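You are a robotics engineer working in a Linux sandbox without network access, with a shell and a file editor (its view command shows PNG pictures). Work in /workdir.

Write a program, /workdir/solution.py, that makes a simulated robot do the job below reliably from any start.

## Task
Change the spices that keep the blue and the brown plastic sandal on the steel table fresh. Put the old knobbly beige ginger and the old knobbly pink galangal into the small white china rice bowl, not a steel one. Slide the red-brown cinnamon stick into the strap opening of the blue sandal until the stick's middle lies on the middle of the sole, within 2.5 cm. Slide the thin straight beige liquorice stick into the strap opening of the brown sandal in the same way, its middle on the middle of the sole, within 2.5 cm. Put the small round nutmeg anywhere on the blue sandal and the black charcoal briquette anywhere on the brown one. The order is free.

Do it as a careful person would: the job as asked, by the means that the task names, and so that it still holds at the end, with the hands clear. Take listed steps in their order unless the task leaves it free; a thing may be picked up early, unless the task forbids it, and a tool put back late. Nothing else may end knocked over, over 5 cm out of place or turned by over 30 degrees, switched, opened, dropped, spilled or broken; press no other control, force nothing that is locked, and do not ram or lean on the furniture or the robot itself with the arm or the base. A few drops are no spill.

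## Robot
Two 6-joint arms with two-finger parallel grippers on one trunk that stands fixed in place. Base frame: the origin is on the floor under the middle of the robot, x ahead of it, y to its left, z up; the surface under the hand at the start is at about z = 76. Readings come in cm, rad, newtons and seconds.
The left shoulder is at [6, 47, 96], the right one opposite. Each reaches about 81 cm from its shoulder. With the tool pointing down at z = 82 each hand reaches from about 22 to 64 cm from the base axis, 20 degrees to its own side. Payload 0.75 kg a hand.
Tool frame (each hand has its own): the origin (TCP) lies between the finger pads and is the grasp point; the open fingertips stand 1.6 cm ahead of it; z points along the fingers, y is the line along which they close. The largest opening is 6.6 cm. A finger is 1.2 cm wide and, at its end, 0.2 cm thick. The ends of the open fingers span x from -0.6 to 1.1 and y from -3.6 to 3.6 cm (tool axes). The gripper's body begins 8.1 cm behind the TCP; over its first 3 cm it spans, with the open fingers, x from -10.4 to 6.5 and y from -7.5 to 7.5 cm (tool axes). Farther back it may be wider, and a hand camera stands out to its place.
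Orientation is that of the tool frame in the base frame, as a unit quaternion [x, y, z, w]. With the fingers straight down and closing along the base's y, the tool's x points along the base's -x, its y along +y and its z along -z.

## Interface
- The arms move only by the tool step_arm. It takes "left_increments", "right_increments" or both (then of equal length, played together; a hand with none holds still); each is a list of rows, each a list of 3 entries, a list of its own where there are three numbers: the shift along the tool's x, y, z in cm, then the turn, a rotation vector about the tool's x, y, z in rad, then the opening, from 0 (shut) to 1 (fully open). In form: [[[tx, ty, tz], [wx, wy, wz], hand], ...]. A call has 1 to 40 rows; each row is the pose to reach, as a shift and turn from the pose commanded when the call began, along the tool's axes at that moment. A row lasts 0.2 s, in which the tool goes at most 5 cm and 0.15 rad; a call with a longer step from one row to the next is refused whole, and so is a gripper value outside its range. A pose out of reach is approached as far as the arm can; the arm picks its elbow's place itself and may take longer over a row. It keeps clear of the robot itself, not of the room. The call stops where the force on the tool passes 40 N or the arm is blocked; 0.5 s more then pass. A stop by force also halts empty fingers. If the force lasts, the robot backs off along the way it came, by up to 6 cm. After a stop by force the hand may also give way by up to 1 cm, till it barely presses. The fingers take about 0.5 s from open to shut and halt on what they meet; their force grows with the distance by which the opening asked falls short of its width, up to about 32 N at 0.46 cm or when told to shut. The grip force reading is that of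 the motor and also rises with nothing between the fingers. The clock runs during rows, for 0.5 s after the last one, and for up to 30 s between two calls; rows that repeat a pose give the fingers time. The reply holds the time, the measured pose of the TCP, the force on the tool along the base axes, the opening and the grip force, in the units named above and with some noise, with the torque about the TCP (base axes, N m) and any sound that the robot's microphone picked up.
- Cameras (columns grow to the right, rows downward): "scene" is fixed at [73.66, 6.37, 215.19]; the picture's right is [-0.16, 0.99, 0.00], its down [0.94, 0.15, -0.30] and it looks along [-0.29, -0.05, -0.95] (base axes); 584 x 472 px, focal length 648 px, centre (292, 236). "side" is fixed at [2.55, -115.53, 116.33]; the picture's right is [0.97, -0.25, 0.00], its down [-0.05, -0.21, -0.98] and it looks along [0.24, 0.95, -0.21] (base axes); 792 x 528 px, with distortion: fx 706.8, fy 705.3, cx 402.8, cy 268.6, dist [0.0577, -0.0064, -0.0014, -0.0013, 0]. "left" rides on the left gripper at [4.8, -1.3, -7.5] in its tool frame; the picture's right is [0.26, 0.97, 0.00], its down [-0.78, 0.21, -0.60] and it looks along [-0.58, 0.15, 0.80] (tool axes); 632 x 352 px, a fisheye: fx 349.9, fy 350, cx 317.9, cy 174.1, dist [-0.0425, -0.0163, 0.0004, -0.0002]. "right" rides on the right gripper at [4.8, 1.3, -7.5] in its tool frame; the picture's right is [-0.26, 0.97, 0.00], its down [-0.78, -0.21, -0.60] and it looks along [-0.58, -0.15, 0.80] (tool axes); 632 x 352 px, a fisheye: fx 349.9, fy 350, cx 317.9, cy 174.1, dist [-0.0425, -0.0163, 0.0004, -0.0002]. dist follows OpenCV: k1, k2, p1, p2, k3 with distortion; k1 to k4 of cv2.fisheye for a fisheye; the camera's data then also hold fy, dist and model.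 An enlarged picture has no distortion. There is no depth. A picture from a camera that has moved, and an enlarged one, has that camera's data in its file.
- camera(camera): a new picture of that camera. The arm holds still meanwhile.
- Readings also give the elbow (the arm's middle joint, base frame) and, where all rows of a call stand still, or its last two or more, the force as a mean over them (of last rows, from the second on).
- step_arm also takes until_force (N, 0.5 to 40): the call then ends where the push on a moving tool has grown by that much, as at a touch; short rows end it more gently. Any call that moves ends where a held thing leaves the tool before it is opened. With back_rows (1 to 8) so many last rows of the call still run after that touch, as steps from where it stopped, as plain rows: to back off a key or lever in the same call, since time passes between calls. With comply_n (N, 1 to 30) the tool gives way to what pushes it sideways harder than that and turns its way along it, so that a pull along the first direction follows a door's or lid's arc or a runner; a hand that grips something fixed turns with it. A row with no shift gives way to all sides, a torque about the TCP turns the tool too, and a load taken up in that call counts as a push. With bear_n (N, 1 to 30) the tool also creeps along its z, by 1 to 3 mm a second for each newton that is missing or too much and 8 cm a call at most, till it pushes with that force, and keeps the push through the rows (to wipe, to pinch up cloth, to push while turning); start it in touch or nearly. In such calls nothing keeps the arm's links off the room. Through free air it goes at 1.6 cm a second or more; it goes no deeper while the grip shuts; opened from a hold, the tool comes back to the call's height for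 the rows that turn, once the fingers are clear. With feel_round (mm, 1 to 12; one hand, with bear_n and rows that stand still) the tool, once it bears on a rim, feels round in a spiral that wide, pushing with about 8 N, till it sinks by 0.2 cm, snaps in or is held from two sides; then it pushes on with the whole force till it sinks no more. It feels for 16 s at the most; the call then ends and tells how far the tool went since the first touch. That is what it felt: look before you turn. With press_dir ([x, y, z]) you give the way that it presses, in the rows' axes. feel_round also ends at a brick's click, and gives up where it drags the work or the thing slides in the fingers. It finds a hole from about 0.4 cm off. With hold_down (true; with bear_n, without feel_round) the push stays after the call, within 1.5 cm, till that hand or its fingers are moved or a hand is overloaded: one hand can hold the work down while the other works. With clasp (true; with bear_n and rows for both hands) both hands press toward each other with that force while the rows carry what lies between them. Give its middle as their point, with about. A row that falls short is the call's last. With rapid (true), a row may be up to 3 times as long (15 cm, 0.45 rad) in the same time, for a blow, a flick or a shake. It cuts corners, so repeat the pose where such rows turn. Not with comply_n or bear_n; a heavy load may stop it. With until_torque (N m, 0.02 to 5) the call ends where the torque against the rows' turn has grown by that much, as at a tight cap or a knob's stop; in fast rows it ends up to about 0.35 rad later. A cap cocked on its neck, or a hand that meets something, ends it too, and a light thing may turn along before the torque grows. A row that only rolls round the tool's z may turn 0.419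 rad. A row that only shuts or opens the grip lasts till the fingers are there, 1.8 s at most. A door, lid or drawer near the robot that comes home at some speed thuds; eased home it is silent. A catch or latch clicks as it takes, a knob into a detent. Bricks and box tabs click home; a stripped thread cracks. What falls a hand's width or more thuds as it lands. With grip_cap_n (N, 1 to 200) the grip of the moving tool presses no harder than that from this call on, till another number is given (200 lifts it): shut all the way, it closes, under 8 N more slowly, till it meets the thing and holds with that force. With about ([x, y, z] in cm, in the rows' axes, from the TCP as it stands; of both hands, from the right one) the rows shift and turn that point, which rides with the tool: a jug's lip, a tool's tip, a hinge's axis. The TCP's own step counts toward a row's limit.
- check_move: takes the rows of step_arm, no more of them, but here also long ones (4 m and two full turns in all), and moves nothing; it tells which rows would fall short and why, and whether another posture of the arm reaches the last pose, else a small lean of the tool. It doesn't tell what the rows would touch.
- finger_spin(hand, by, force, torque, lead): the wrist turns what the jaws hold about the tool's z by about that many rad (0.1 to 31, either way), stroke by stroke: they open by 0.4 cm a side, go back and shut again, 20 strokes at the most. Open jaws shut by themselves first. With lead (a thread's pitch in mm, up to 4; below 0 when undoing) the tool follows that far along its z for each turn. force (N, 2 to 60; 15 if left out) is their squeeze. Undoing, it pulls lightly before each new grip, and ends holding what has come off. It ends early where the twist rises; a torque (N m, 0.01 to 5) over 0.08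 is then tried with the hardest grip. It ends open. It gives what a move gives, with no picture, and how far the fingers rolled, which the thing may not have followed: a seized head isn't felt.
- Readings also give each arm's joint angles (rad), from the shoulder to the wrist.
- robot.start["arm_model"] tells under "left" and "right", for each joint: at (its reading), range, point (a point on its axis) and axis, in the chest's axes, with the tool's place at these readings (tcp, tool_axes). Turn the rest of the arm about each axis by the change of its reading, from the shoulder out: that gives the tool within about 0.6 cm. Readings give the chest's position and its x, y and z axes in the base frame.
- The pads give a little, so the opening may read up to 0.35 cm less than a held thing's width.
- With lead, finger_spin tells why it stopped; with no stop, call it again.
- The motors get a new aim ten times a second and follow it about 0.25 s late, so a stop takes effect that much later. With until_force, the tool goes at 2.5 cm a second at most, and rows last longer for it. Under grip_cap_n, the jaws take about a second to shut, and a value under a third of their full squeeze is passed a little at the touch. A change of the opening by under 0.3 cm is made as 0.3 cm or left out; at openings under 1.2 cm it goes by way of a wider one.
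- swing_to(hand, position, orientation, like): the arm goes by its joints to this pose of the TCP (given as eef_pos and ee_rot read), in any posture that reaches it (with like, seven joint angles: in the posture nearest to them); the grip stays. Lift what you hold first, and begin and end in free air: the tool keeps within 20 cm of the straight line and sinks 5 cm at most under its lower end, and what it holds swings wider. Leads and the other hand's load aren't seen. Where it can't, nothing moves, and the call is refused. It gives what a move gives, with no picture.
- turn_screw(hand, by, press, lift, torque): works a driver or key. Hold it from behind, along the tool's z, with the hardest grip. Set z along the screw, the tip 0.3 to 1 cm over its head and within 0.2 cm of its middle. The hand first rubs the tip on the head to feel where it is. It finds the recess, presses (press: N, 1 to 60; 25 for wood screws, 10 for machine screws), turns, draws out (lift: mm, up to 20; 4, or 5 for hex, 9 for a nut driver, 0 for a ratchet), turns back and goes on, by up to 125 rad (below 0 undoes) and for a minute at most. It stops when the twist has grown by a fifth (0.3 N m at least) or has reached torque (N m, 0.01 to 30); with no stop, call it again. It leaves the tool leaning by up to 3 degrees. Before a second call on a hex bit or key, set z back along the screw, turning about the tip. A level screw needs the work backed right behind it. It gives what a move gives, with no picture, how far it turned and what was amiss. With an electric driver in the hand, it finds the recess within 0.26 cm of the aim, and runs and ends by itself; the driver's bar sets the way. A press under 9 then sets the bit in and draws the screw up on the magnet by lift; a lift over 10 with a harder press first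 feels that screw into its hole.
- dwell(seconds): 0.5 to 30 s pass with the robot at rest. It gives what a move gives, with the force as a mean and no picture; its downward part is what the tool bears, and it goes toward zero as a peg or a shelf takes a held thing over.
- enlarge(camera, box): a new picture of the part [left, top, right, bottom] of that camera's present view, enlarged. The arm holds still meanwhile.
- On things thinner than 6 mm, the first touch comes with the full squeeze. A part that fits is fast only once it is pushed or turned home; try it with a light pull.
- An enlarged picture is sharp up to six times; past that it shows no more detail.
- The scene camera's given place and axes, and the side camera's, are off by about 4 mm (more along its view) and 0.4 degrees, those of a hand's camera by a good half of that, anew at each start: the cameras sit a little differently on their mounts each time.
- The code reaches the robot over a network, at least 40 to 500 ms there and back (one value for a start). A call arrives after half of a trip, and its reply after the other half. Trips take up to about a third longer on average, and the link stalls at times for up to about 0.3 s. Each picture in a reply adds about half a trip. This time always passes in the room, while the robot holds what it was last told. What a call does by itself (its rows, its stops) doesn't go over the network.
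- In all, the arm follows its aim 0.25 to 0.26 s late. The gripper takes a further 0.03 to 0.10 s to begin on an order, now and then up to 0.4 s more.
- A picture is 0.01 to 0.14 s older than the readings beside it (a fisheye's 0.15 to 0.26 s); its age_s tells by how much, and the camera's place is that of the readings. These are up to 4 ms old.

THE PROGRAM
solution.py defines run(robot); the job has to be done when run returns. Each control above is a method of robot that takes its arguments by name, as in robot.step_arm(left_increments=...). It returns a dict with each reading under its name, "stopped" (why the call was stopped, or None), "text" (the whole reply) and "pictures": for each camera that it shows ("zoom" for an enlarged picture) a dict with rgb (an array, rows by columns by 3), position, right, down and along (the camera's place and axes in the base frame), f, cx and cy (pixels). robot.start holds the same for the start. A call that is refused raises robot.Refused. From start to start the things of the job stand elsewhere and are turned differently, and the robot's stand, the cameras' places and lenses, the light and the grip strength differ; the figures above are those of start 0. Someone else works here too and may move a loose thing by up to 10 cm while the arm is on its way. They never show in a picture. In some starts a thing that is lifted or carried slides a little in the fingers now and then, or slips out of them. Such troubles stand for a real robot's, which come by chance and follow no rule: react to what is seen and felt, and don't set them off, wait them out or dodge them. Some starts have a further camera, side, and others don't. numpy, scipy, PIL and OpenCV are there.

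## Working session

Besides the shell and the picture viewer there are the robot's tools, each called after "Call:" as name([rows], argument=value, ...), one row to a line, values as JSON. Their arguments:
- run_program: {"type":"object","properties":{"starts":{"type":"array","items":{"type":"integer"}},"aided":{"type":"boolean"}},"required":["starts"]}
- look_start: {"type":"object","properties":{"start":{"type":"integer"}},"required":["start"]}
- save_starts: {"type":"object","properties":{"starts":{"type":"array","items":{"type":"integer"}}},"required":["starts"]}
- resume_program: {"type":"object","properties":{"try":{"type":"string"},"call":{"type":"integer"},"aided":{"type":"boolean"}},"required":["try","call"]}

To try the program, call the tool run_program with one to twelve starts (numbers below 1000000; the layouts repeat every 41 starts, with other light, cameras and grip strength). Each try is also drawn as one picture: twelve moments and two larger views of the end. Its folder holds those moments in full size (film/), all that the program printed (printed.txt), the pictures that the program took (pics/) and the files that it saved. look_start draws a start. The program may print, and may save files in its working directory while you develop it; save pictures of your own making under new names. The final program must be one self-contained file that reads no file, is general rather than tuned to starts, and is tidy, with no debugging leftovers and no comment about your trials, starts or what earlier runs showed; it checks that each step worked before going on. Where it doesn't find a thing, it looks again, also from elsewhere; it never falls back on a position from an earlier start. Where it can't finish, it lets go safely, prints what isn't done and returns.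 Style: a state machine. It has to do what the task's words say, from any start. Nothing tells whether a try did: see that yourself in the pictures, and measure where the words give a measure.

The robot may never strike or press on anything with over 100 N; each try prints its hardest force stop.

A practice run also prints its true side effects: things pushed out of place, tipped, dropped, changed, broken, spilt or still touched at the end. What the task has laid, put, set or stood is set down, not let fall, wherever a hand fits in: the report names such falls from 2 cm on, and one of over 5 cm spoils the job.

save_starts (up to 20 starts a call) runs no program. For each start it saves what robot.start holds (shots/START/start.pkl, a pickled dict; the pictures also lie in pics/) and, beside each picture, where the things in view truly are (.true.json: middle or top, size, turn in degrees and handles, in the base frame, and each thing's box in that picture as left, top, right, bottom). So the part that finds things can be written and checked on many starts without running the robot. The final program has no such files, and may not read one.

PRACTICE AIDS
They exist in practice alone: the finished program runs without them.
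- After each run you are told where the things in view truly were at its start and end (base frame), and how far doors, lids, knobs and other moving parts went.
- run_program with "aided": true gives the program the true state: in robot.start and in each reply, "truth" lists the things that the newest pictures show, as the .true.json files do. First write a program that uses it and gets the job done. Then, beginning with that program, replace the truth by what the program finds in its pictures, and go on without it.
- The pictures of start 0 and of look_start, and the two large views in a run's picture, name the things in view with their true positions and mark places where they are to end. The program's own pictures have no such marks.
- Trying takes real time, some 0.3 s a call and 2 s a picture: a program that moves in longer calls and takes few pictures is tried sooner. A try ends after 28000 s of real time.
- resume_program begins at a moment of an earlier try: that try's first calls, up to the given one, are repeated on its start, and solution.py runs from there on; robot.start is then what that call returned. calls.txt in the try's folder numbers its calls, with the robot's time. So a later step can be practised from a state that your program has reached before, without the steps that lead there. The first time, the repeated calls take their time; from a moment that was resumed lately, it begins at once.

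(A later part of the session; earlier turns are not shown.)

```bash
cd /workdir; cat src/p4_hand.py; cat dev/build.sh; cat dev/shim.py
```

```text
# ------------------------------------------------------------------------------------------------
# Moving a hand
# ------------------------------------------------------------------------------------------------

class Interrupted(Exception):
    """A move did not end as planned: something was in the way, or the load left the fingers."""

    @property
    def is_slip(self):
        return "left the tool" in str(self)


class Hand:
    """Moves one arm along joint paths.

    The joints are soft and have friction, so each is commanded beyond its aim by a lead, which is
    learnt from the readings for either direction.  `arm` and `offset` correct the readings by what
    the hand's camera has shown; commands go by the uncorrected arm."""

    LEAD = np.radians([[-0.15, -2.6, -0.88, -0.2, -0.3, -0.22], [0.15, -0.24, 0.05, 0.2, 0.15, 0.22]])
    STRETCHED = 0.85  # the elbow's reading below which the arm is nearly straight

    def __init__(self, robot, name):
        self.robot, self.name = robot, name
        self.nominal = Arm(name, robot.start)
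        self.correct(np.zeros(6), np.zeros(3))
        self.read(robot.start)
        self.command, self.learnt = self.reading, np.zeros((2, 6))
        self.opening, self.load = FULL_OPENING, None
        self.trail = [self.reading]

    def corrected_arm(self, offset, shift):
        arm = copy.copy(self.nominal)
        arm.shoulder, arm.low, arm.high = arm.shoulder + shift, arm.low + offset, arm.high + offset
        return arm

    def correct(self, offset, shift):
        self.offset, self.arm = offset, self.corrected_arm(offset, shift)

    def read(self, reply):
        self.reading = np.array(reply[f"{self.name}_joint angles"])[JOINTS]
        self.width = reply[f"{self.name}_gripper_width"]

    @property
    def q(self):
        return self.reading + self.offset

    @property
    def pose(self):
        return self.arm.pose(self.q)

    def leads(self, reading):
        """The leads at which each joint begins to turn backward and forward; the shoulder's grow with its load."""
        pos, _, elbow, wrist = self.nominal.frames(reading)
        lever = norm((0.25 * elbow + 0.55 * wrist + 0.2 * pos - self.nominal.shoulder)[:2])
        return np.sort(self.LEAD * (1, 0.12 + lever / 45.5, 1, 1, 1, 1) + self.learnt, axis=0)

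    def send(self, commands, **options):
        """Plays one row for each set of commanded joint angles."""
        origin, axes = self.nominal.pose(self.command)
        pos, rot = self.nominal.pose(commands)
        rows = [[shift.tolist(), twist.tolist(), float(self.opening / FULL_OPENING)]
                for shift, twist in zip((pos - origin) @ axes, rotvec(axes.T @ rot))]
        try:
            reply = self.robot.step_arm(**{f"{self.name}_increments": rows}, **options)
        except self.robot.Refused as refusal:
            raise Interrupted(f"move refused: {refusal}") from refusal
        self.read(reply)
        halt = reply["stopped"] or ("out of reach" in reply["text"] and "the arm fell short of a pose")
        self.command = self.reading if halt else commands[-1]
        if halt:
            raise Interrupted(halt)

    def align(self):
        """Sends the arm to where it already is, so that its commanded pose is known exactly."""
        command = self.reading + self.leads(self.reading).mean(0)
        pos, rot = self.nominal.pose(command)
        try:
            self.read(self.robot.swing_to(hand=self.name, position=pos.tolist(), like=np.insert(command, 2, 0).tolist(),
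                                          orientation=Rotation.from_matrix(rot).as_quat().tolist()))
            self.command = command
        except self.robot.Refused as refusal:
            print(f"the {self.name} arm keeps its commanded pose: {refusal}")

    def follow(self, path, pace=0.7, touching=False):
        """Goes through the joint angles of `path`; pace, one value or one for each, is in cm a row."""
        corners = np.vstack([self.reading, np.atleast_2d(path) - self.offset])
        lines = [joint_line(a, b, 0.25)[1:] for a, b in zip(corners, corners[1:])]
        aims = np.vstack(lines)
        paces = np.repeat(np.broadcast_to(pace, len(lines)), [len(line) for line in lines])
        stalls = 0
        while True:
            try:
                self.play(aims, paces)
                break
            except Interrupted as reason:
                reached = np.argmin(norm((aims - self.reading) * JOINT_SWEEP))
                self.trail.extend(aims[:reached])
                aims, paces = aims[reached:], np.maximum(paces[reached:], 1.3)
                stalls = stalls + 1 if reached < 2 else 0
                if stalls > 3 or not self.is_friction(reason):
                    raise
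        self.trail.extend(aims)
        if not touching:
            moved = aims[-1] - np.vstack([corners[0], aims])[-5:][0]
            share = np.where([moved < 0, moved > 0], 0.7, 0.25) * (np.abs(moved) > 0.003)
            self.learnt = np.clip(self.learnt + share * (aims[-1] - self.reading), -0.015, 0.015)

    def retrace(self, index):
        """Goes back along the hand's own trail to one of its entries."""
        way, self.trail = self.trail[index:], self.trail[:index + 1]
        self.follow(np.array(way[::-1]) + self.offset, 1.2)
        del self.trail[index + 1:]

    def is_friction(self, reason):
        """Near full stretch the joints' friction alone can read as a force that stops the arm."""
        return "force" in str(reason) and self.reading[2] < self.STRETCHED

    def play(self, aims, paces):
        """Adds the leads to the aims and sends them as evenly paced rows."""
        commands, before = [self.command], self.reading
        lead = np.clip(self.command - before, *self.leads(before))
        for aim in aims:
            lead, before = np.clip(lead + 12 * (aim - before), *self.leads(aim)), aim
            commands.append(aim + lead)
        commands = np.array(commands)
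        clock = np.append(0, np.cumsum(self.lengths(commands) / paces + 1e-6))
        ticks = np.append(np.linspace(0, clock[-1], int(clock[-1]) + 2)[1:], clock[-1])
        rows = np.column_stack([np.interp(ticks, clock, column) for column in commands.T])
        for part in np.array_split(rows, (len(rows) + 39) // 40):
            self.send(part)

    def lengths(self, q):
        """The length of each step of a joint path: the tool's shift, or its turn at 32 cm a rad."""
        pos, rot = self.nominal.pose(q)
        turned = norm(rotvec(np.swapaxes(rot[:-1], 1, 2) @ rot[1:]))
        return np.max([norm(np.diff(pos, axis=0)), 32 * turned, 25 * np.abs(np.diff(q, axis=0)).max(1)], 0)

    def miss(self, q):
        """How far the finger tips are from where these joint angles would put them."""
        (pos, rot), (aim_pos, aim_rot) = self.pose, self.arm.pose(q)
        return norm(pos - aim_pos) + 4 * norm(rotvec(rot.T @ aim_rot))

    def settle(self, q, tolerance=0.25):
        for _ in range(3):
            if self.miss(q) > tolerance:
                self.follow(q)
        if self.miss(q) > tolerance + 1.0:
            raise Interrupted("the hand does not get to its aim")

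    def line(self, points, rots):
        """Joint angles for straight moves of the tool through these poses."""
        path = [self.arm.solve(points[0], rots[0])[0][None]]
        for a, b, first, last in zip(points, points[1:], rots, rots[1:]):
            shares = np.linspace(0, 1, int(norm(b - a) / 0.7) + 2)[1:, None]
            turns = Rotation.from_rotvec(shares * rotvec(first.T @ last)).as_matrix()
            path.append(self.arm.solve(a + shares * (b - a), first @ turns)[0])
        return np.vstack(path)

    def touch_down(self, pos, rot, beyond):
        """Sinks to a pose and up to `beyond` cm further in small steps; at a touch it stops and eases off."""
        for count, height in enumerate(np.arange(0.25, -beyond - 0.01, -0.25)):
            sunk = self.sink(pos + height * UP, rot)
            short = self.pose[0][2] - pos[2] - height
            if short > 0.4 or (count and sunk < 0.1 and short > 0.12):
                self.follow(self.arm.solve(self.pose[0] + 0.08 * UP, self.pose[1])[0], touching=True)
                break

    def sink(self, pos, rot):
        """Makes a small step down, again if a joint that turned back has lifted the hand, and tells how far it sank."""
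        for _ in range(3):
            before = self.pose[0][2]
            self.follow(self.arm.solve(pos, rot)[0], 0.5, touching=True)
            if self.pose[0][2] < max(before + 0.05, pos[2] + 0.12):
                break
        return before - self.pose[0][2]

    def grip(self, opening, rows, **options):
        self.opening = min(opening, FULL_OPENING)
        try:
            self.send(np.tile(self.command, (rows, 1)), **options)
        except Interrupted as reason:
            if "force" not in str(reason):
                raise
            self.send(np.tile(self.command, (rows, 1)), **options)

    def open(self, opening):
        self.grip(opening, 2)

    def shut(self, force):
        """Shuts the fingers; the shoulder must not pull upward meanwhile, or they would ride up on a round thing."""
        slack = self.reading[1] + self.leads(self.reading)[:, 1].mean()
        if self.command[1] < slack:
            with contextlib.suppress(Interrupted):
                self.send(np.array([[self.command[0], slack, *self.command[2:]]]))
        self.grip(0.0, 4, grip_cap_n=force)
#!/bin/bash
# build.sh truth|dev|final
cd /workdir
case $1 in
 truth) cat src/p[1-4]*.py dev/truth_eyes.py src/p7*.py dev/shim.py > solution.py;;
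 dev) cat src/p[1-7]*.py dev/shim.py > solution.py;;
 final) cat src/p[1-7]*.py > solution.py;;
esac
python3 -c "import ast;ast.parse(open('solution.py').read())" && wc -l solution.py


# ---- development only: a record of all calls ----
import pickle as _pickle, time as _time, traceback as _traceback


class _Recorder:
    def __init__(self, robot):
        self.robot, self.start, self.Refused, self.log, self.count, self.job = robot, robot.start, robot.Refused, [], 0, None
        self.keep('start', {}, robot.start)

    def keep(self, call, args, reply):
        d = {k: v for k, v in reply.items() if k not in ('pictures', 'text')}
        d['pictures'] = {c: {k: v for k, v in p.items() if k != 'rgb'} for c, p in reply.get('pictures', {}).items()}
        d.update(call=call, args=args, index=self.count, state=getattr(self, 'state', None))
        if self.job:
            j = self.job
            d.update(name=j.name, things={n: vars(t) for n, t in j.things.items()},
                     loads={n: h.load for n, h in j.hands.items()}, offsets={n: np.r_[h.offset, h.arm.shoulder - h.nominal.shoulder] for n, h in j.hands.items()},
                     before={n: (h.command, h.learnt.copy()) for n, h in j.hands.items()})
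        self.log.append(d)
        self.count += 1
        return reply

    def __getattr__(self, name):
        if name not in ('step_arm', 'camera', 'enlarge', 'dwell', 'check_move', 'swing_to'):
        return lambda **a: self.keep(name, a, getattr(self.robot, name)(**a))


def run(robot):
    rec = _Recorder(robot)
    out = open('states.txt', 'w')
    for s in State:
        f = getattr(Job, s.name.lower(), None)
        if f and not hasattr(f, 'plain'):
            def wrapped(self, f=f, s=s):
                rec.state, t0 = s.name, _time.process_time()
                nxt = None
                try:
                    nxt = f(self)
                    return nxt
                finally:
                    h = self.hand
                    clock = [d['clock'] for d in rec.log if 'clock' in d][-1]
                    line = '%d t%.0f cpu%.1f %s->%s %s' % (rec.count - 1, clock, _time.process_time() - t0, s.name, nxt and nxt.name, self.name)
                    if h:
                        line += ' %s %s w%.2f' % (h.name[0], h.arm.pose(h.q)[0].round(1), h.width)
                    if s.name == 'CHOOSE' and self.plan and nxt and nxt.name == 'APPROACH':
                        line += ' cost %.1f stop %s' % (self.plan.cost, self.plan.is_stop)
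                    print(line, file=out, flush=True)
            wrapped.plain = f
            setattr(Job, s.name.lower(), wrapped)
    try:
        rec.job = Job(rec)
        rec.job.run()
    except Exception:
        _traceback.print_exc(file=out)
        print(_traceback.format_exc()[-1200:])
    finally:
        out.close()
        _pickle.dump(rec.log, open('log.pkl', 'wb'))
```

```bash
cd /workdir; cat src/p7_job.py
```

```text
# ------------------------------------------------------------------------------------------------
# The state machine
# ------------------------------------------------------------------------------------------------

class State(enum.Enum):
    START = enum.auto()
    SURVEY = enum.auto()
    CALIBRATE = enum.auto()
    SEARCH = enum.auto()
    CHOOSE = enum.auto()
    MAKE_REACHABLE = enum.auto()
    APPROACH = enum.auto()
    AIM = enum.auto()
    SHOVE = enum.auto()
    GRASP = enum.auto()
    CARRY = enum.auto()
    CHECK_GOAL = enum.auto()
    RELOCATE = enum.auto()
    PLACE = enum.auto()
    CONFIRM = enum.auto()
    PUT_BACK = enum.auto()
    LET_GO = enum.auto()
    WITHDRAW = enum.auto()
    FINISHED = enum.auto()


def in_place(thing, things, tolerance):
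    """Whether a thing lies where the task wants it; a stick may be off by the tolerance."""
    goal = things.get(GOAL[thing.name])
    if goal is None:
        return False
    if thing.name in ROOTS:
        return in_bowl(thing, goal)
    if thing.name in STICKS:
        return norm(thing.xy - goal.xy) < tolerance and is_threaded(thing, goal)
    return sole_gap(goal, thing.x, thing.y) < -0.8


class Job:
    """Each state is a method of the same name that does its step, checks it and names the next state."""

    TRIES, DOUBTS, LOOKS, MISHAPS = 8, 4, 8, 30
    TOLERANCE, AIMED_AT = 2.5, 1.7  # for the sticks: the task's, and that with a margin for the cameras
    SLIDES = {3.4: 4.0, 9.5: 11.0, 7.0: 11.0}  # cm that a sandal may be slid to ease a carry: the cost of that
    ASTRAY = 4.3  # a sandal that has been slid farther is pushed back
    HARD = 9.0  # the cost of a carry from which a slide is considered
    BEFORE = {"liquorice": ("galangal",), "brown sandal": ("galangal", "liquorice"),
              "charcoal": ("galangal", "liquorice", "brown sandal"),
              "cinnamon": ("ginger",), "blue sandal": ("ginger", "cinnamon"),
              "nutmeg": ("ginger", "cinnamon", "blue sandal")}

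    def __init__(self, robot):
        self.hands = {name: Hand(robot, name) for name in ("left", "right")}
        self.eyes = Eyes(robot, self.hands)
        self.things, self.last_known, self.slid = {}, {}, Counter()
        self.tries, self.doubts, self.failed_grasps, self.stuck = Counter(), Counter(), defaultdict(list), set()
        self.sought, self.looks, self.mishaps, self.calibrated, self.relocations = [], [], 0, False, 0
        self.machines = self.plan = self.name = self.hand = self.unseen = None

    def run(self):
        state = State.START
        while state is not State.FINISHED:
            try:
                state = getattr(self, state.name.lower())()
            except Interrupted as reason:
                print(f"{state.name.lower()} interrupted: {reason}")
                state = self.after_mishap(state, reason)
        undone = self.undone(self.TOLERANCE)
        print("not done: " + ", ".join(undone) if undone else "all six things are in place")

    def after_mishap(self, state, reason):
        self.mishaps += 1
        if self.mishaps > self.MISHAPS and state in (State.LET_GO, State.WITHDRAW):
            return State.FINISHED
        if state in (State.APPROACH, State.GRASP):
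            self.note_failed_grasp()
        if self.hand.load is not None and state is not State.PUT_BACK and not reason.is_slip:
            return State.PUT_BACK
        return State.LET_GO

    # What the states share

    @property
    def thing(self):
        return self.things[self.name]

    def undone(self, tolerance):
        """The sandals that are yet to be pushed back, and the things that are not in place."""
        sandals = [n for n in SANDALS if abs(self.slid[n]) > self.ASTRAY]
        return sandals + [n for n in GOAL if n not in self.things
                          or not in_place(self.things[n], self.things, tolerance)]

    def missing(self):
        return [n for n in Eyes.ORDER if n not in self.things]

    def map_machines(self):
        self.machines = Space(self.eyes.wheel[0] - TABLE_EDGE_FROM_WHEEL)
        self.machines.add_machine(PRESS, self.eyes.wheel)
        self.machines.add_machine(SHAVER, self.eyes.wheel + SHAVER_FROM_WHEEL)
        self.machines.add_machine({"boxes": [PLATFORM]}, (0, 0))
        for hand in self.hands.values():
            self.machines.add_rod(hand.nominal.shoulder - 12 * UP, hand.nominal.shoulder, COLUMN_RADIUS)

    def space(self, hand, without=None, parked=True, things=None):
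        """The free space of a hand, without the thing it is to carry; the other one is parked or stays as it is."""
        space, things = copy.deepcopy(self.machines), things or self.things
        other, = (h for h in self.hands.values() if h is not hand)
        space.add_arm(other.arm, self.park_angles(other) if parked else other.q)
        for name, thing in things.items():
            if (name != without or name in SANDALS) and not in_bowl(thing, things.get("bowl")):
                space.add_thing(thing)
        return space

    def planner(self, name, hands=None, things=None):
        hands, things = hands or self.hands.values(), things or self.things
        return Planner([h.arm for h in hands], {h.name: self.space(h, name, things=things) for h in hands}, things,
                       self.failed_grasps[name])

    def plan_shove(self, sandal, way):
        later = [self.planner(sandal.name, things=shoved(self.things, sandal, share * way)) for share in (0.5, 1)]
        return self.planner(sandal.name).shove(sandal, way, later)

    def adopt(self, plan):
        """Goes on with a plan; without one, the chosen thing waits till something else has changed."""
        if plan is None:
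            self.stuck.add(self.name)
            return State.CHOOSE
        self.plan, self.hand, self.relocations = plan, self.hands[plan.arm.name], 0
        self.tries[self.name] += 1
        return State.APPROACH

    def note_failed_grasp(self):
        if self.plan:
            _, rots = self.plan.grasp.route(self.thing)
            self.failed_grasps[self.name].append((self.hand.name, self.thing.xy, rots[0]))

    @staticmethod
    def park_angles(hand):
        side = -hand.arm.sign
        return hand.arm.solve(np.array([24, 43 * side, 103.0]), turn(2, side * np.radians(60)) @ FINGERS_DOWN)[0]

    def travel(self, hand, goal, space):
        """Moves through free space, the slower the less room there is.  Tells whether there was a way."""
        opening = hand.opening if hand.load is None else hand.width
        path = Wayfinder(space, hand.arm, opening, hand.load).find(hand.q, goal)
        if path is not None:
            room = ndimage.minimum_filter1d(space.clearance(hand.arm, path, opening, hand.load), 9)
            hand.follow(path, np.clip(0.7 + 0.7 * room, 0.8, 3.5 if hand.load is None else 2.2))
        return path is not None

    def travel_to_best(self, hand, poses, merits, space):
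        """Goes to the best of some poses to which there is a way, and gives its number or None."""
        merits = merits - 0.002 * merits.max(initial=0) * norm((poses - hand.q) * JOINT_SWEEP)
        return next((i for i in np.argsort(-merits)[:5] if self.travel(hand, poses[i], space)), None)

    def free_poses(self, hand, space):
        """Joint angles, drawn at random, that hold the hand in free air over the table."""
        (low, high), height = table_area(self.eyes.wheel), travel_height(hand.load)
        x, y, z, yaw, pitch = np.random.default_rng(2).uniform(
            (low[0] - 6 if hand.load is None else low[0] + EDGE_MARGIN, low[1], height, -np.pi, -0.5),
            (*high, height + (14 if hand.load is None else 2), np.pi, 0.5), (12000, 5)).T
        q, ok = hand.arm.solve(np.column_stack([x, y, z]), turn(2, yaw) @ turn(1, pitch) @ FINGERS_DOWN)
        q = q[ok & (hand.arm.strain(q) < 0.2)]
        return q[space.clearance(hand.arm, q, FULL_OPENING, hand.load) > 3][:500]

    def park(self, hand, parked=True):
        goal = self.park_angles(hand)
        if hand.miss(goal) > 3 and not self.travel(hand, goal, self.space(hand, None, parked)):
            hand.retrace(0)
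        hand.trail = [hand.reading]

    def holds(self):
        return 0.45 * self.thing.shape.width < self.hand.width < self.plan.grasp.opening - 0.15

    def descend(self, points, rots, press):
        """Follows a route from its hover to its first pose and presses on by so many cm."""
        hand = self.hand
        close = points[0] + 0.6 * (points[1] - points[0]) / norm(points[1] - points[0])
        path = hand.line(np.vstack([close, points[1:]]), rots)[::-1]
        hand.follow(path, 0.9)
        hand.settle(path[-1])
        hand.touch_down(points[0], rots[0], press)

    def others(self):
        return {name: thing for name, thing in self.things.items() if name != self.name}

    def has_changed(self, scene, things, matches):
        """Whether a thing has left its place; one that only a hand's camera had shown has then to be found anew."""
        gone = self.eyes.changes(scene, things, matches)
        self.things.update({name: replace(things[name], sure=False) for name in gone if things[name].faint})
        return bool(gone)

    def replan_place(self, limit=np.inf):
        """Finds a place at the goal for the grasp that the hand has.  Tells whether there is one."""
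        planner = self.planner(self.name, [self.hand])
        for wide in (False, True):
            places = places_for(self.thing, self.things, wide)
            cost, place = planner.best_place(self.hand.arm, self.thing, self.plan.grasp, places, limit)
            if cost < limit:
                limit, self.plan = cost, replace(self.plan, place=place, is_stop=False)
        return np.isfinite(limit)

    # The states

    def start(self):
        """Finds the machines and takes both hands out of the scene camera's view."""
        if not self.eyes.find_machines():
            print("the machines on the table are not to be seen, so the arms stay where they are")
            return State.FINISHED
        self.map_machines()
        for hand in self.hands.values():
            self.hand = hand
            hand.align()
            self.park(hand, parked=False)
        self.eyes.find_machines()
        self.map_machines()
        return State.SURVEY

    def survey(self):
        """Finds all things with the scene camera, and how far a sandal that was shoved has truly gone."""
        self.last_known.update(self.things)
        lenient = len(self.looks) >= self.LOOKS
        if lenient:
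            self.eyes.mirages.clear()
        self.things = self.eyes.survey(self.things, lenient=lenient)
        for name in SANDALS:
            if name in self.things and name in self.last_known and not self.last_known[name].sure:
                self.slid[name] += self.last_known[name].to_local(self.things[name].xy)[0]
        if not self.calibrated:
            return State.CALIBRATE
        if self.missing() != self.sought:
            self.sought, self.looks = self.missing(), []
        return State.SEARCH if self.sought and len(self.looks) < self.LOOKS else State.CHOOSE

    def calibrate(self):
        """Shows the things to each hand's camera from two sides, to learn where that hand truly is."""
        self.calibrated = True
        marks = np.vstack([np.zeros((0, 3))] + [landmarks(thing) for thing in self.things.values()])
        for hand in self.hands.values():
            self.hand, space = hand, self.space(hand)
            poses = self.free_poses(hand, space)
            shown = self.eyes.would_show(hand, poses, marks, self.machines)
            worth, fresh = np.ones(len(marks)), np.ones(len(poses))
            for _ in range(2):
                best = self.travel_to_best(hand, poses, fresh * (shown @ worth), space)
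                if best is not None:
                    self.eyes.observe(hand, self.things, (4.5, 1.5))
                    worth *= 1 - 0.6 * shown[best]
                    fresh *= np.clip(norm(poses[:, 3:] - poses[best, 3:]), 0.2, 1)
            self.park(hand)
        return State.SURVEY

    def search(self):
        """Looks for missing things with a hand's camera, first where they were or where the scene camera is blind."""
        missing, spots = self.missing(), grid(*table_area(self.eyes.wheel), 2.5)
        spots = np.column_stack([spots, np.full(len(spots), SOLE + 1)])
        hints = [known[n] for known in (self.last_known, self.eyes.guesses) for n in missing if n in known]
        if set(missing) & set(ROOTS) - set(self.last_known):
            hints += [self.things[s] for s in SANDALS if s in self.things]
        worth = 1.2 - self.machines.sight_is_free(spots, self.eyes.scene_position)
        worth += 0.5 * self.eyes.scene().burnt_out(spots)
        worth *= self.machines.distance(spots) > 0
        worth *= 1 + sum(10 * np.exp(-norm(spots[:, :2] - hint.xy) ** 2 / 200) for hint in hints)
        worth *= np.prod([1 - 0.8 * shown for shown, _ in self.looks], 0)
        options = []
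        for hand in self.hands.values():
            space = self.space(hand)
            poses = self.free_poses(hand, space)
            shown = self.eyes.would_show(hand, poses, spots, self.machines)
            fresh = np.prod([ramp(norm(hand.arm.pose(poses)[0] - was), 0, 15) for _, was in self.looks], 0)
            options.append((hand, space, poses, shown, fresh * (shown @ worth)))
        self.hand, space, poses, shown, merits = max(options, key=lambda option: option[-1].max(initial=0))
        best = self.travel_to_best(self.hand, poses, merits, space)
        if best is None or not shown[best].any():
            self.looks.append((np.zeros(len(spots)), self.hand.pose[0]))
        else:
            view, _ = self.eyes.observe(self.hand, self.things)
            self.looks.append((shown[best] * ~view.burnt_out(spots), self.hand.pose[0]))
            self.things.update(self.eyes.seek(view, missing, self.things, spots[shown[best] > 0, :2]))
        return State.WITHDRAW

    def choose(self):
        """Plans the next carry, or the push that takes a sandal back to its place."""
        waiting = [n for n in self.undone(self.AIMED_AT) if n in self.things and GOAL.get(n, n) in self.things
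                   and self.tries[n] < self.TRIES and n not in self.stuck]
        ready = [n for n in waiting if not set(self.BEFORE.get(n, ())) & set(waiting)]
        if not ready or self.mishaps > self.MISHAPS:
            return State.FINISHED
        self.name = ready[0]
        if self.name in SANDALS:
            return self.adopt(self.plan_shove(self.thing, -self.slid[self.name]))
        self.plan = self.planner(self.name).plan(self.thing)
        return self.adopt(self.plan) if self.plan and self.plan.cost < self.HARD else State.MAKE_REACHABLE

    def make_reachable(self):
        """Plans to slide a sandal along its length, if that makes a hard carry from it or to it much easier."""
        plan, name, least = self.plan, self.name, self.plan.cost if self.plan else np.inf
        for sandal in (self.things[n] for n in SANDALS if n in self.things and self.name in self.BEFORE[n]
                       and self.tries[n] < self.TRIES // 2):
            for (slide, cost), sign in itertools.product(self.SLIDES.items(), (1, -1)):
                way = sign * slide - self.slid[sandal.name]
                shove = abs(way) > 2.5 and cost < least and self.plan_shove(sandal, way)
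                after = shoved(self.things, sandal, way)
                eased = shove and self.planner(self.name, things=after).plan(after[self.name])
                if eased and eased.cost + cost < least:
                    plan, name, least = shove, sandal.name, eased.cost + cost
        self.name = name
        return self.adopt(plan)

    def approach(self):
        """Takes the open hand to where it hovers before the grasp."""
        hand = self.hand
        hover = hand.line(*self.plan.grasp.route(self.thing))[-1]
        hand.opening = self.plan.grasp.opening
        if not self.travel(hand, hover, self.space(hand, self.name)):
            self.note_failed_grasp()
            return State.WITHDRAW
        hand.settle(hover, 0.4)
        return State.AIM

    def aim(self):
        """Finds the thing with the hand's camera and makes sure that nothing has moved meanwhile.

        In doubt the table is surveyed again; where survey after survey bears the thing out, that is trusted."""
        view, matches = self.eyes.observe(self.hand, self.things)
        match = matches[self.name] = near(view, self.thing, self.things.values(), 2.0, pull=0.025)
        self.unseen = not match.found and self.name not in SANDALS  # of a sandal, only one end shows from so close
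        wary = self.doubts[self.name] < self.DOUBTS
        if wary and (self.has_changed(self.eyes.scene(), self.things, matches) or self.unseen):
            if self.unseen and not match.refutes:
                self.note_failed_grasp()
            self.doubts[self.name] += 1
            self.tries[self.name] -= 1
            return State.WITHDRAW
        self.doubts[self.name] = 0
        if match.found:
            self.things[self.name] = match.thing
        return State.SHOVE if self.name in SANDALS else State.GRASP

    def shove(self):
        """Slides a sandal along its length by pushing on the edge of its strap."""
        hand, sandal, way = self.hand, self.thing, self.plan.way
        points, rots = self.plan.grasp.route(sandal)
        self.things[self.name] = replace(sandal, sure=False)
        self.descend(points, rots, 0.0)
        end = points[0] + (way + np.sign(way) * self.plan.grasp.gap) * sandal.axis
        hand.follow(hand.line([points[0], end], rots), 0.5, touching=True)
        self.things = shoved(self.things, sandal, way)
        self.slid[self.name] += way
        hand.follow(hand.line(*self.plan.grasp.route(self.thing)))
        self.stuck.clear()
        return State.WITHDRAW

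    def grasp(self):
        """Goes down round the thing, shuts the fingers and lifts it."""
        hand, thing = self.hand, self.thing
        points, rots = self.plan.grasp.route(thing)
        self.descend(points, rots, 0.75 if self.name in STICKS else 0.0)
        hand.shut(thing.shape.squeeze)
        if not self.holds():
            self.note_failed_grasp()
            hand.open(self.plan.grasp.opening)
            hand.follow(hand.line(points, rots))
            self.things[self.name] = replace(thing, sure=False)
            self.eyes.mirages += [thing] * self.unseen
            return State.WITHDRAW
        self.eyes.mirages.clear()
        hand.load, self.plan.picked_at = self.plan.grasp.load(thing), len(hand.trail) - 1
        if self.plan.is_nudge:
            hand.follow(hand.line([points[0], points[0] + 0.8 * UP], rots))
            return State.PLACE
        hand.follow(hand.line(points, rots), 0.8)
        return State.CARRY if self.holds() else State.LET_GO

    def carry(self):
        """Takes the thing to where the hand hovers before setting it down."""
        hand = self.hand
        hover = hand.line(*self.plan.place.route(self.thing, self.plan.grasp))[-1]
        if not self.travel(hand, hover, self.space(hand, self.name)):
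            self.note_failed_grasp()
            return State.PUT_BACK
        hand.settle(hover, 0.4)
        return State.CHECK_GOAL if self.holds() else State.LET_GO

    def check_goal(self):
        """Makes sure that nothing has moved meanwhile, and fits the place to the goal as the hand sees it."""
        others, goal = self.others(), self.things[GOAL[self.name]]
        (view, matches), scene = self.eyes.observe(self.hand, others), self.eyes.scene()
        if not self.relocations and (self.has_changed(scene, others, matches) or not (
                self.plan.is_stop or stands_still([view, scene], goal, others.values()))):
            return State.RELOCATE
        match = near(view, goal, others.values(), 1.5, 0.15, pull=0.06)
        if match.quality > 0.55 and not self.plan.is_stop:
            self.plan.place, self.things[goal.name] = self.plan.place.moved(goal, match.thing), match.thing
        return State.PLACE

    def relocate(self):
        """Holds the thing aside, surveys the table again and finds a new place for it."""
        hand, space = self.hand, self.space(self.hand, self.name)
        self.relocations += 1
        spots = grid(self.plan.place.pos[:2] - 12, self.plan.place.pos[:2] + 12, 4)
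        poses = self.free_poses(hand, space)
        hidden = self.eyes.would_hide(hand, poses, np.column_stack([spots, np.full(len(spots), SOLE)]))
        self.travel_to_best(hand, poses, 1 - hidden.mean(1), space)
        self.last_known.update(self.things)
        self.things = {**self.eyes.survey(self.things, held=self.name), self.name: self.thing}
        if GOAL[self.name] not in self.things:
            return State.PUT_BACK
        if not self.replan_place():
            planner = self.planner(self.name, [hand])
            cost, stop = planner.best_place(hand.arm, self.thing, self.plan.grasp, planner.stops(self.thing))
            if not np.isfinite(cost):
                return State.PUT_BACK
            self.plan = replace(self.plan, place=stop, is_stop=True)
        return State.CARRY

    def place(self):
        """Sets the thing down, or slides it in, lets go and leaves."""
        hand, thing, place = self.hand, self.thing, self.plan.place
        points, rots = place.route(thing, self.plan.grasp)
        steps = 2 if self.plan.is_nudge else len(points)
        self.descend(points[:steps], rots[:steps], 0.0 if self.name in ROOTS and not self.plan.is_stop else 0.75)
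        hand.open(max(release_opening(thing), hand.width + 1.2))
        hand.load = None
        self.things[self.name] = place.expected(thing, self.others().values())
        hand.follow(hand.line(points, rots), 0.8)
        return State.CONFIRM

    def confirm(self):
        """Looks with the hand's camera whether the thing lies where it was set down."""
        match = near(self.eyes.from_hand(self.hand), self.thing, self.things.values(), 2.5, np.pi / 2)
        if match.is_clear:
            self.things[self.name] = match.thing
        self.stuck.clear()
        return State.WITHDRAW

    def put_back(self):
        """Takes the thing back, the way it came, to where it was picked up."""
        self.hand.retrace(self.plan.picked_at)
        return State.LET_GO

    def let_go(self):
        """Opens the hand after a step that failed; what it held has to be found anew."""
        hand = self.hand
        if hand.load is not None:
            x, y, _ = hand.pose[0]
            self.things[self.name], hand.load = replace(self.thing, x=x, y=y, sure=False), None
        hand.open(max(hand.width + 1.5, 3.0) if hand.opening == 0 else hand.opening)
        return State.WITHDRAW

    def withdraw(self):
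        """Takes the hand out of the scene camera's view."""
        self.park(self.hand)
        self.hand.align()
        return State.SURVEY


def run(robot):
    Job(robot).run()
```

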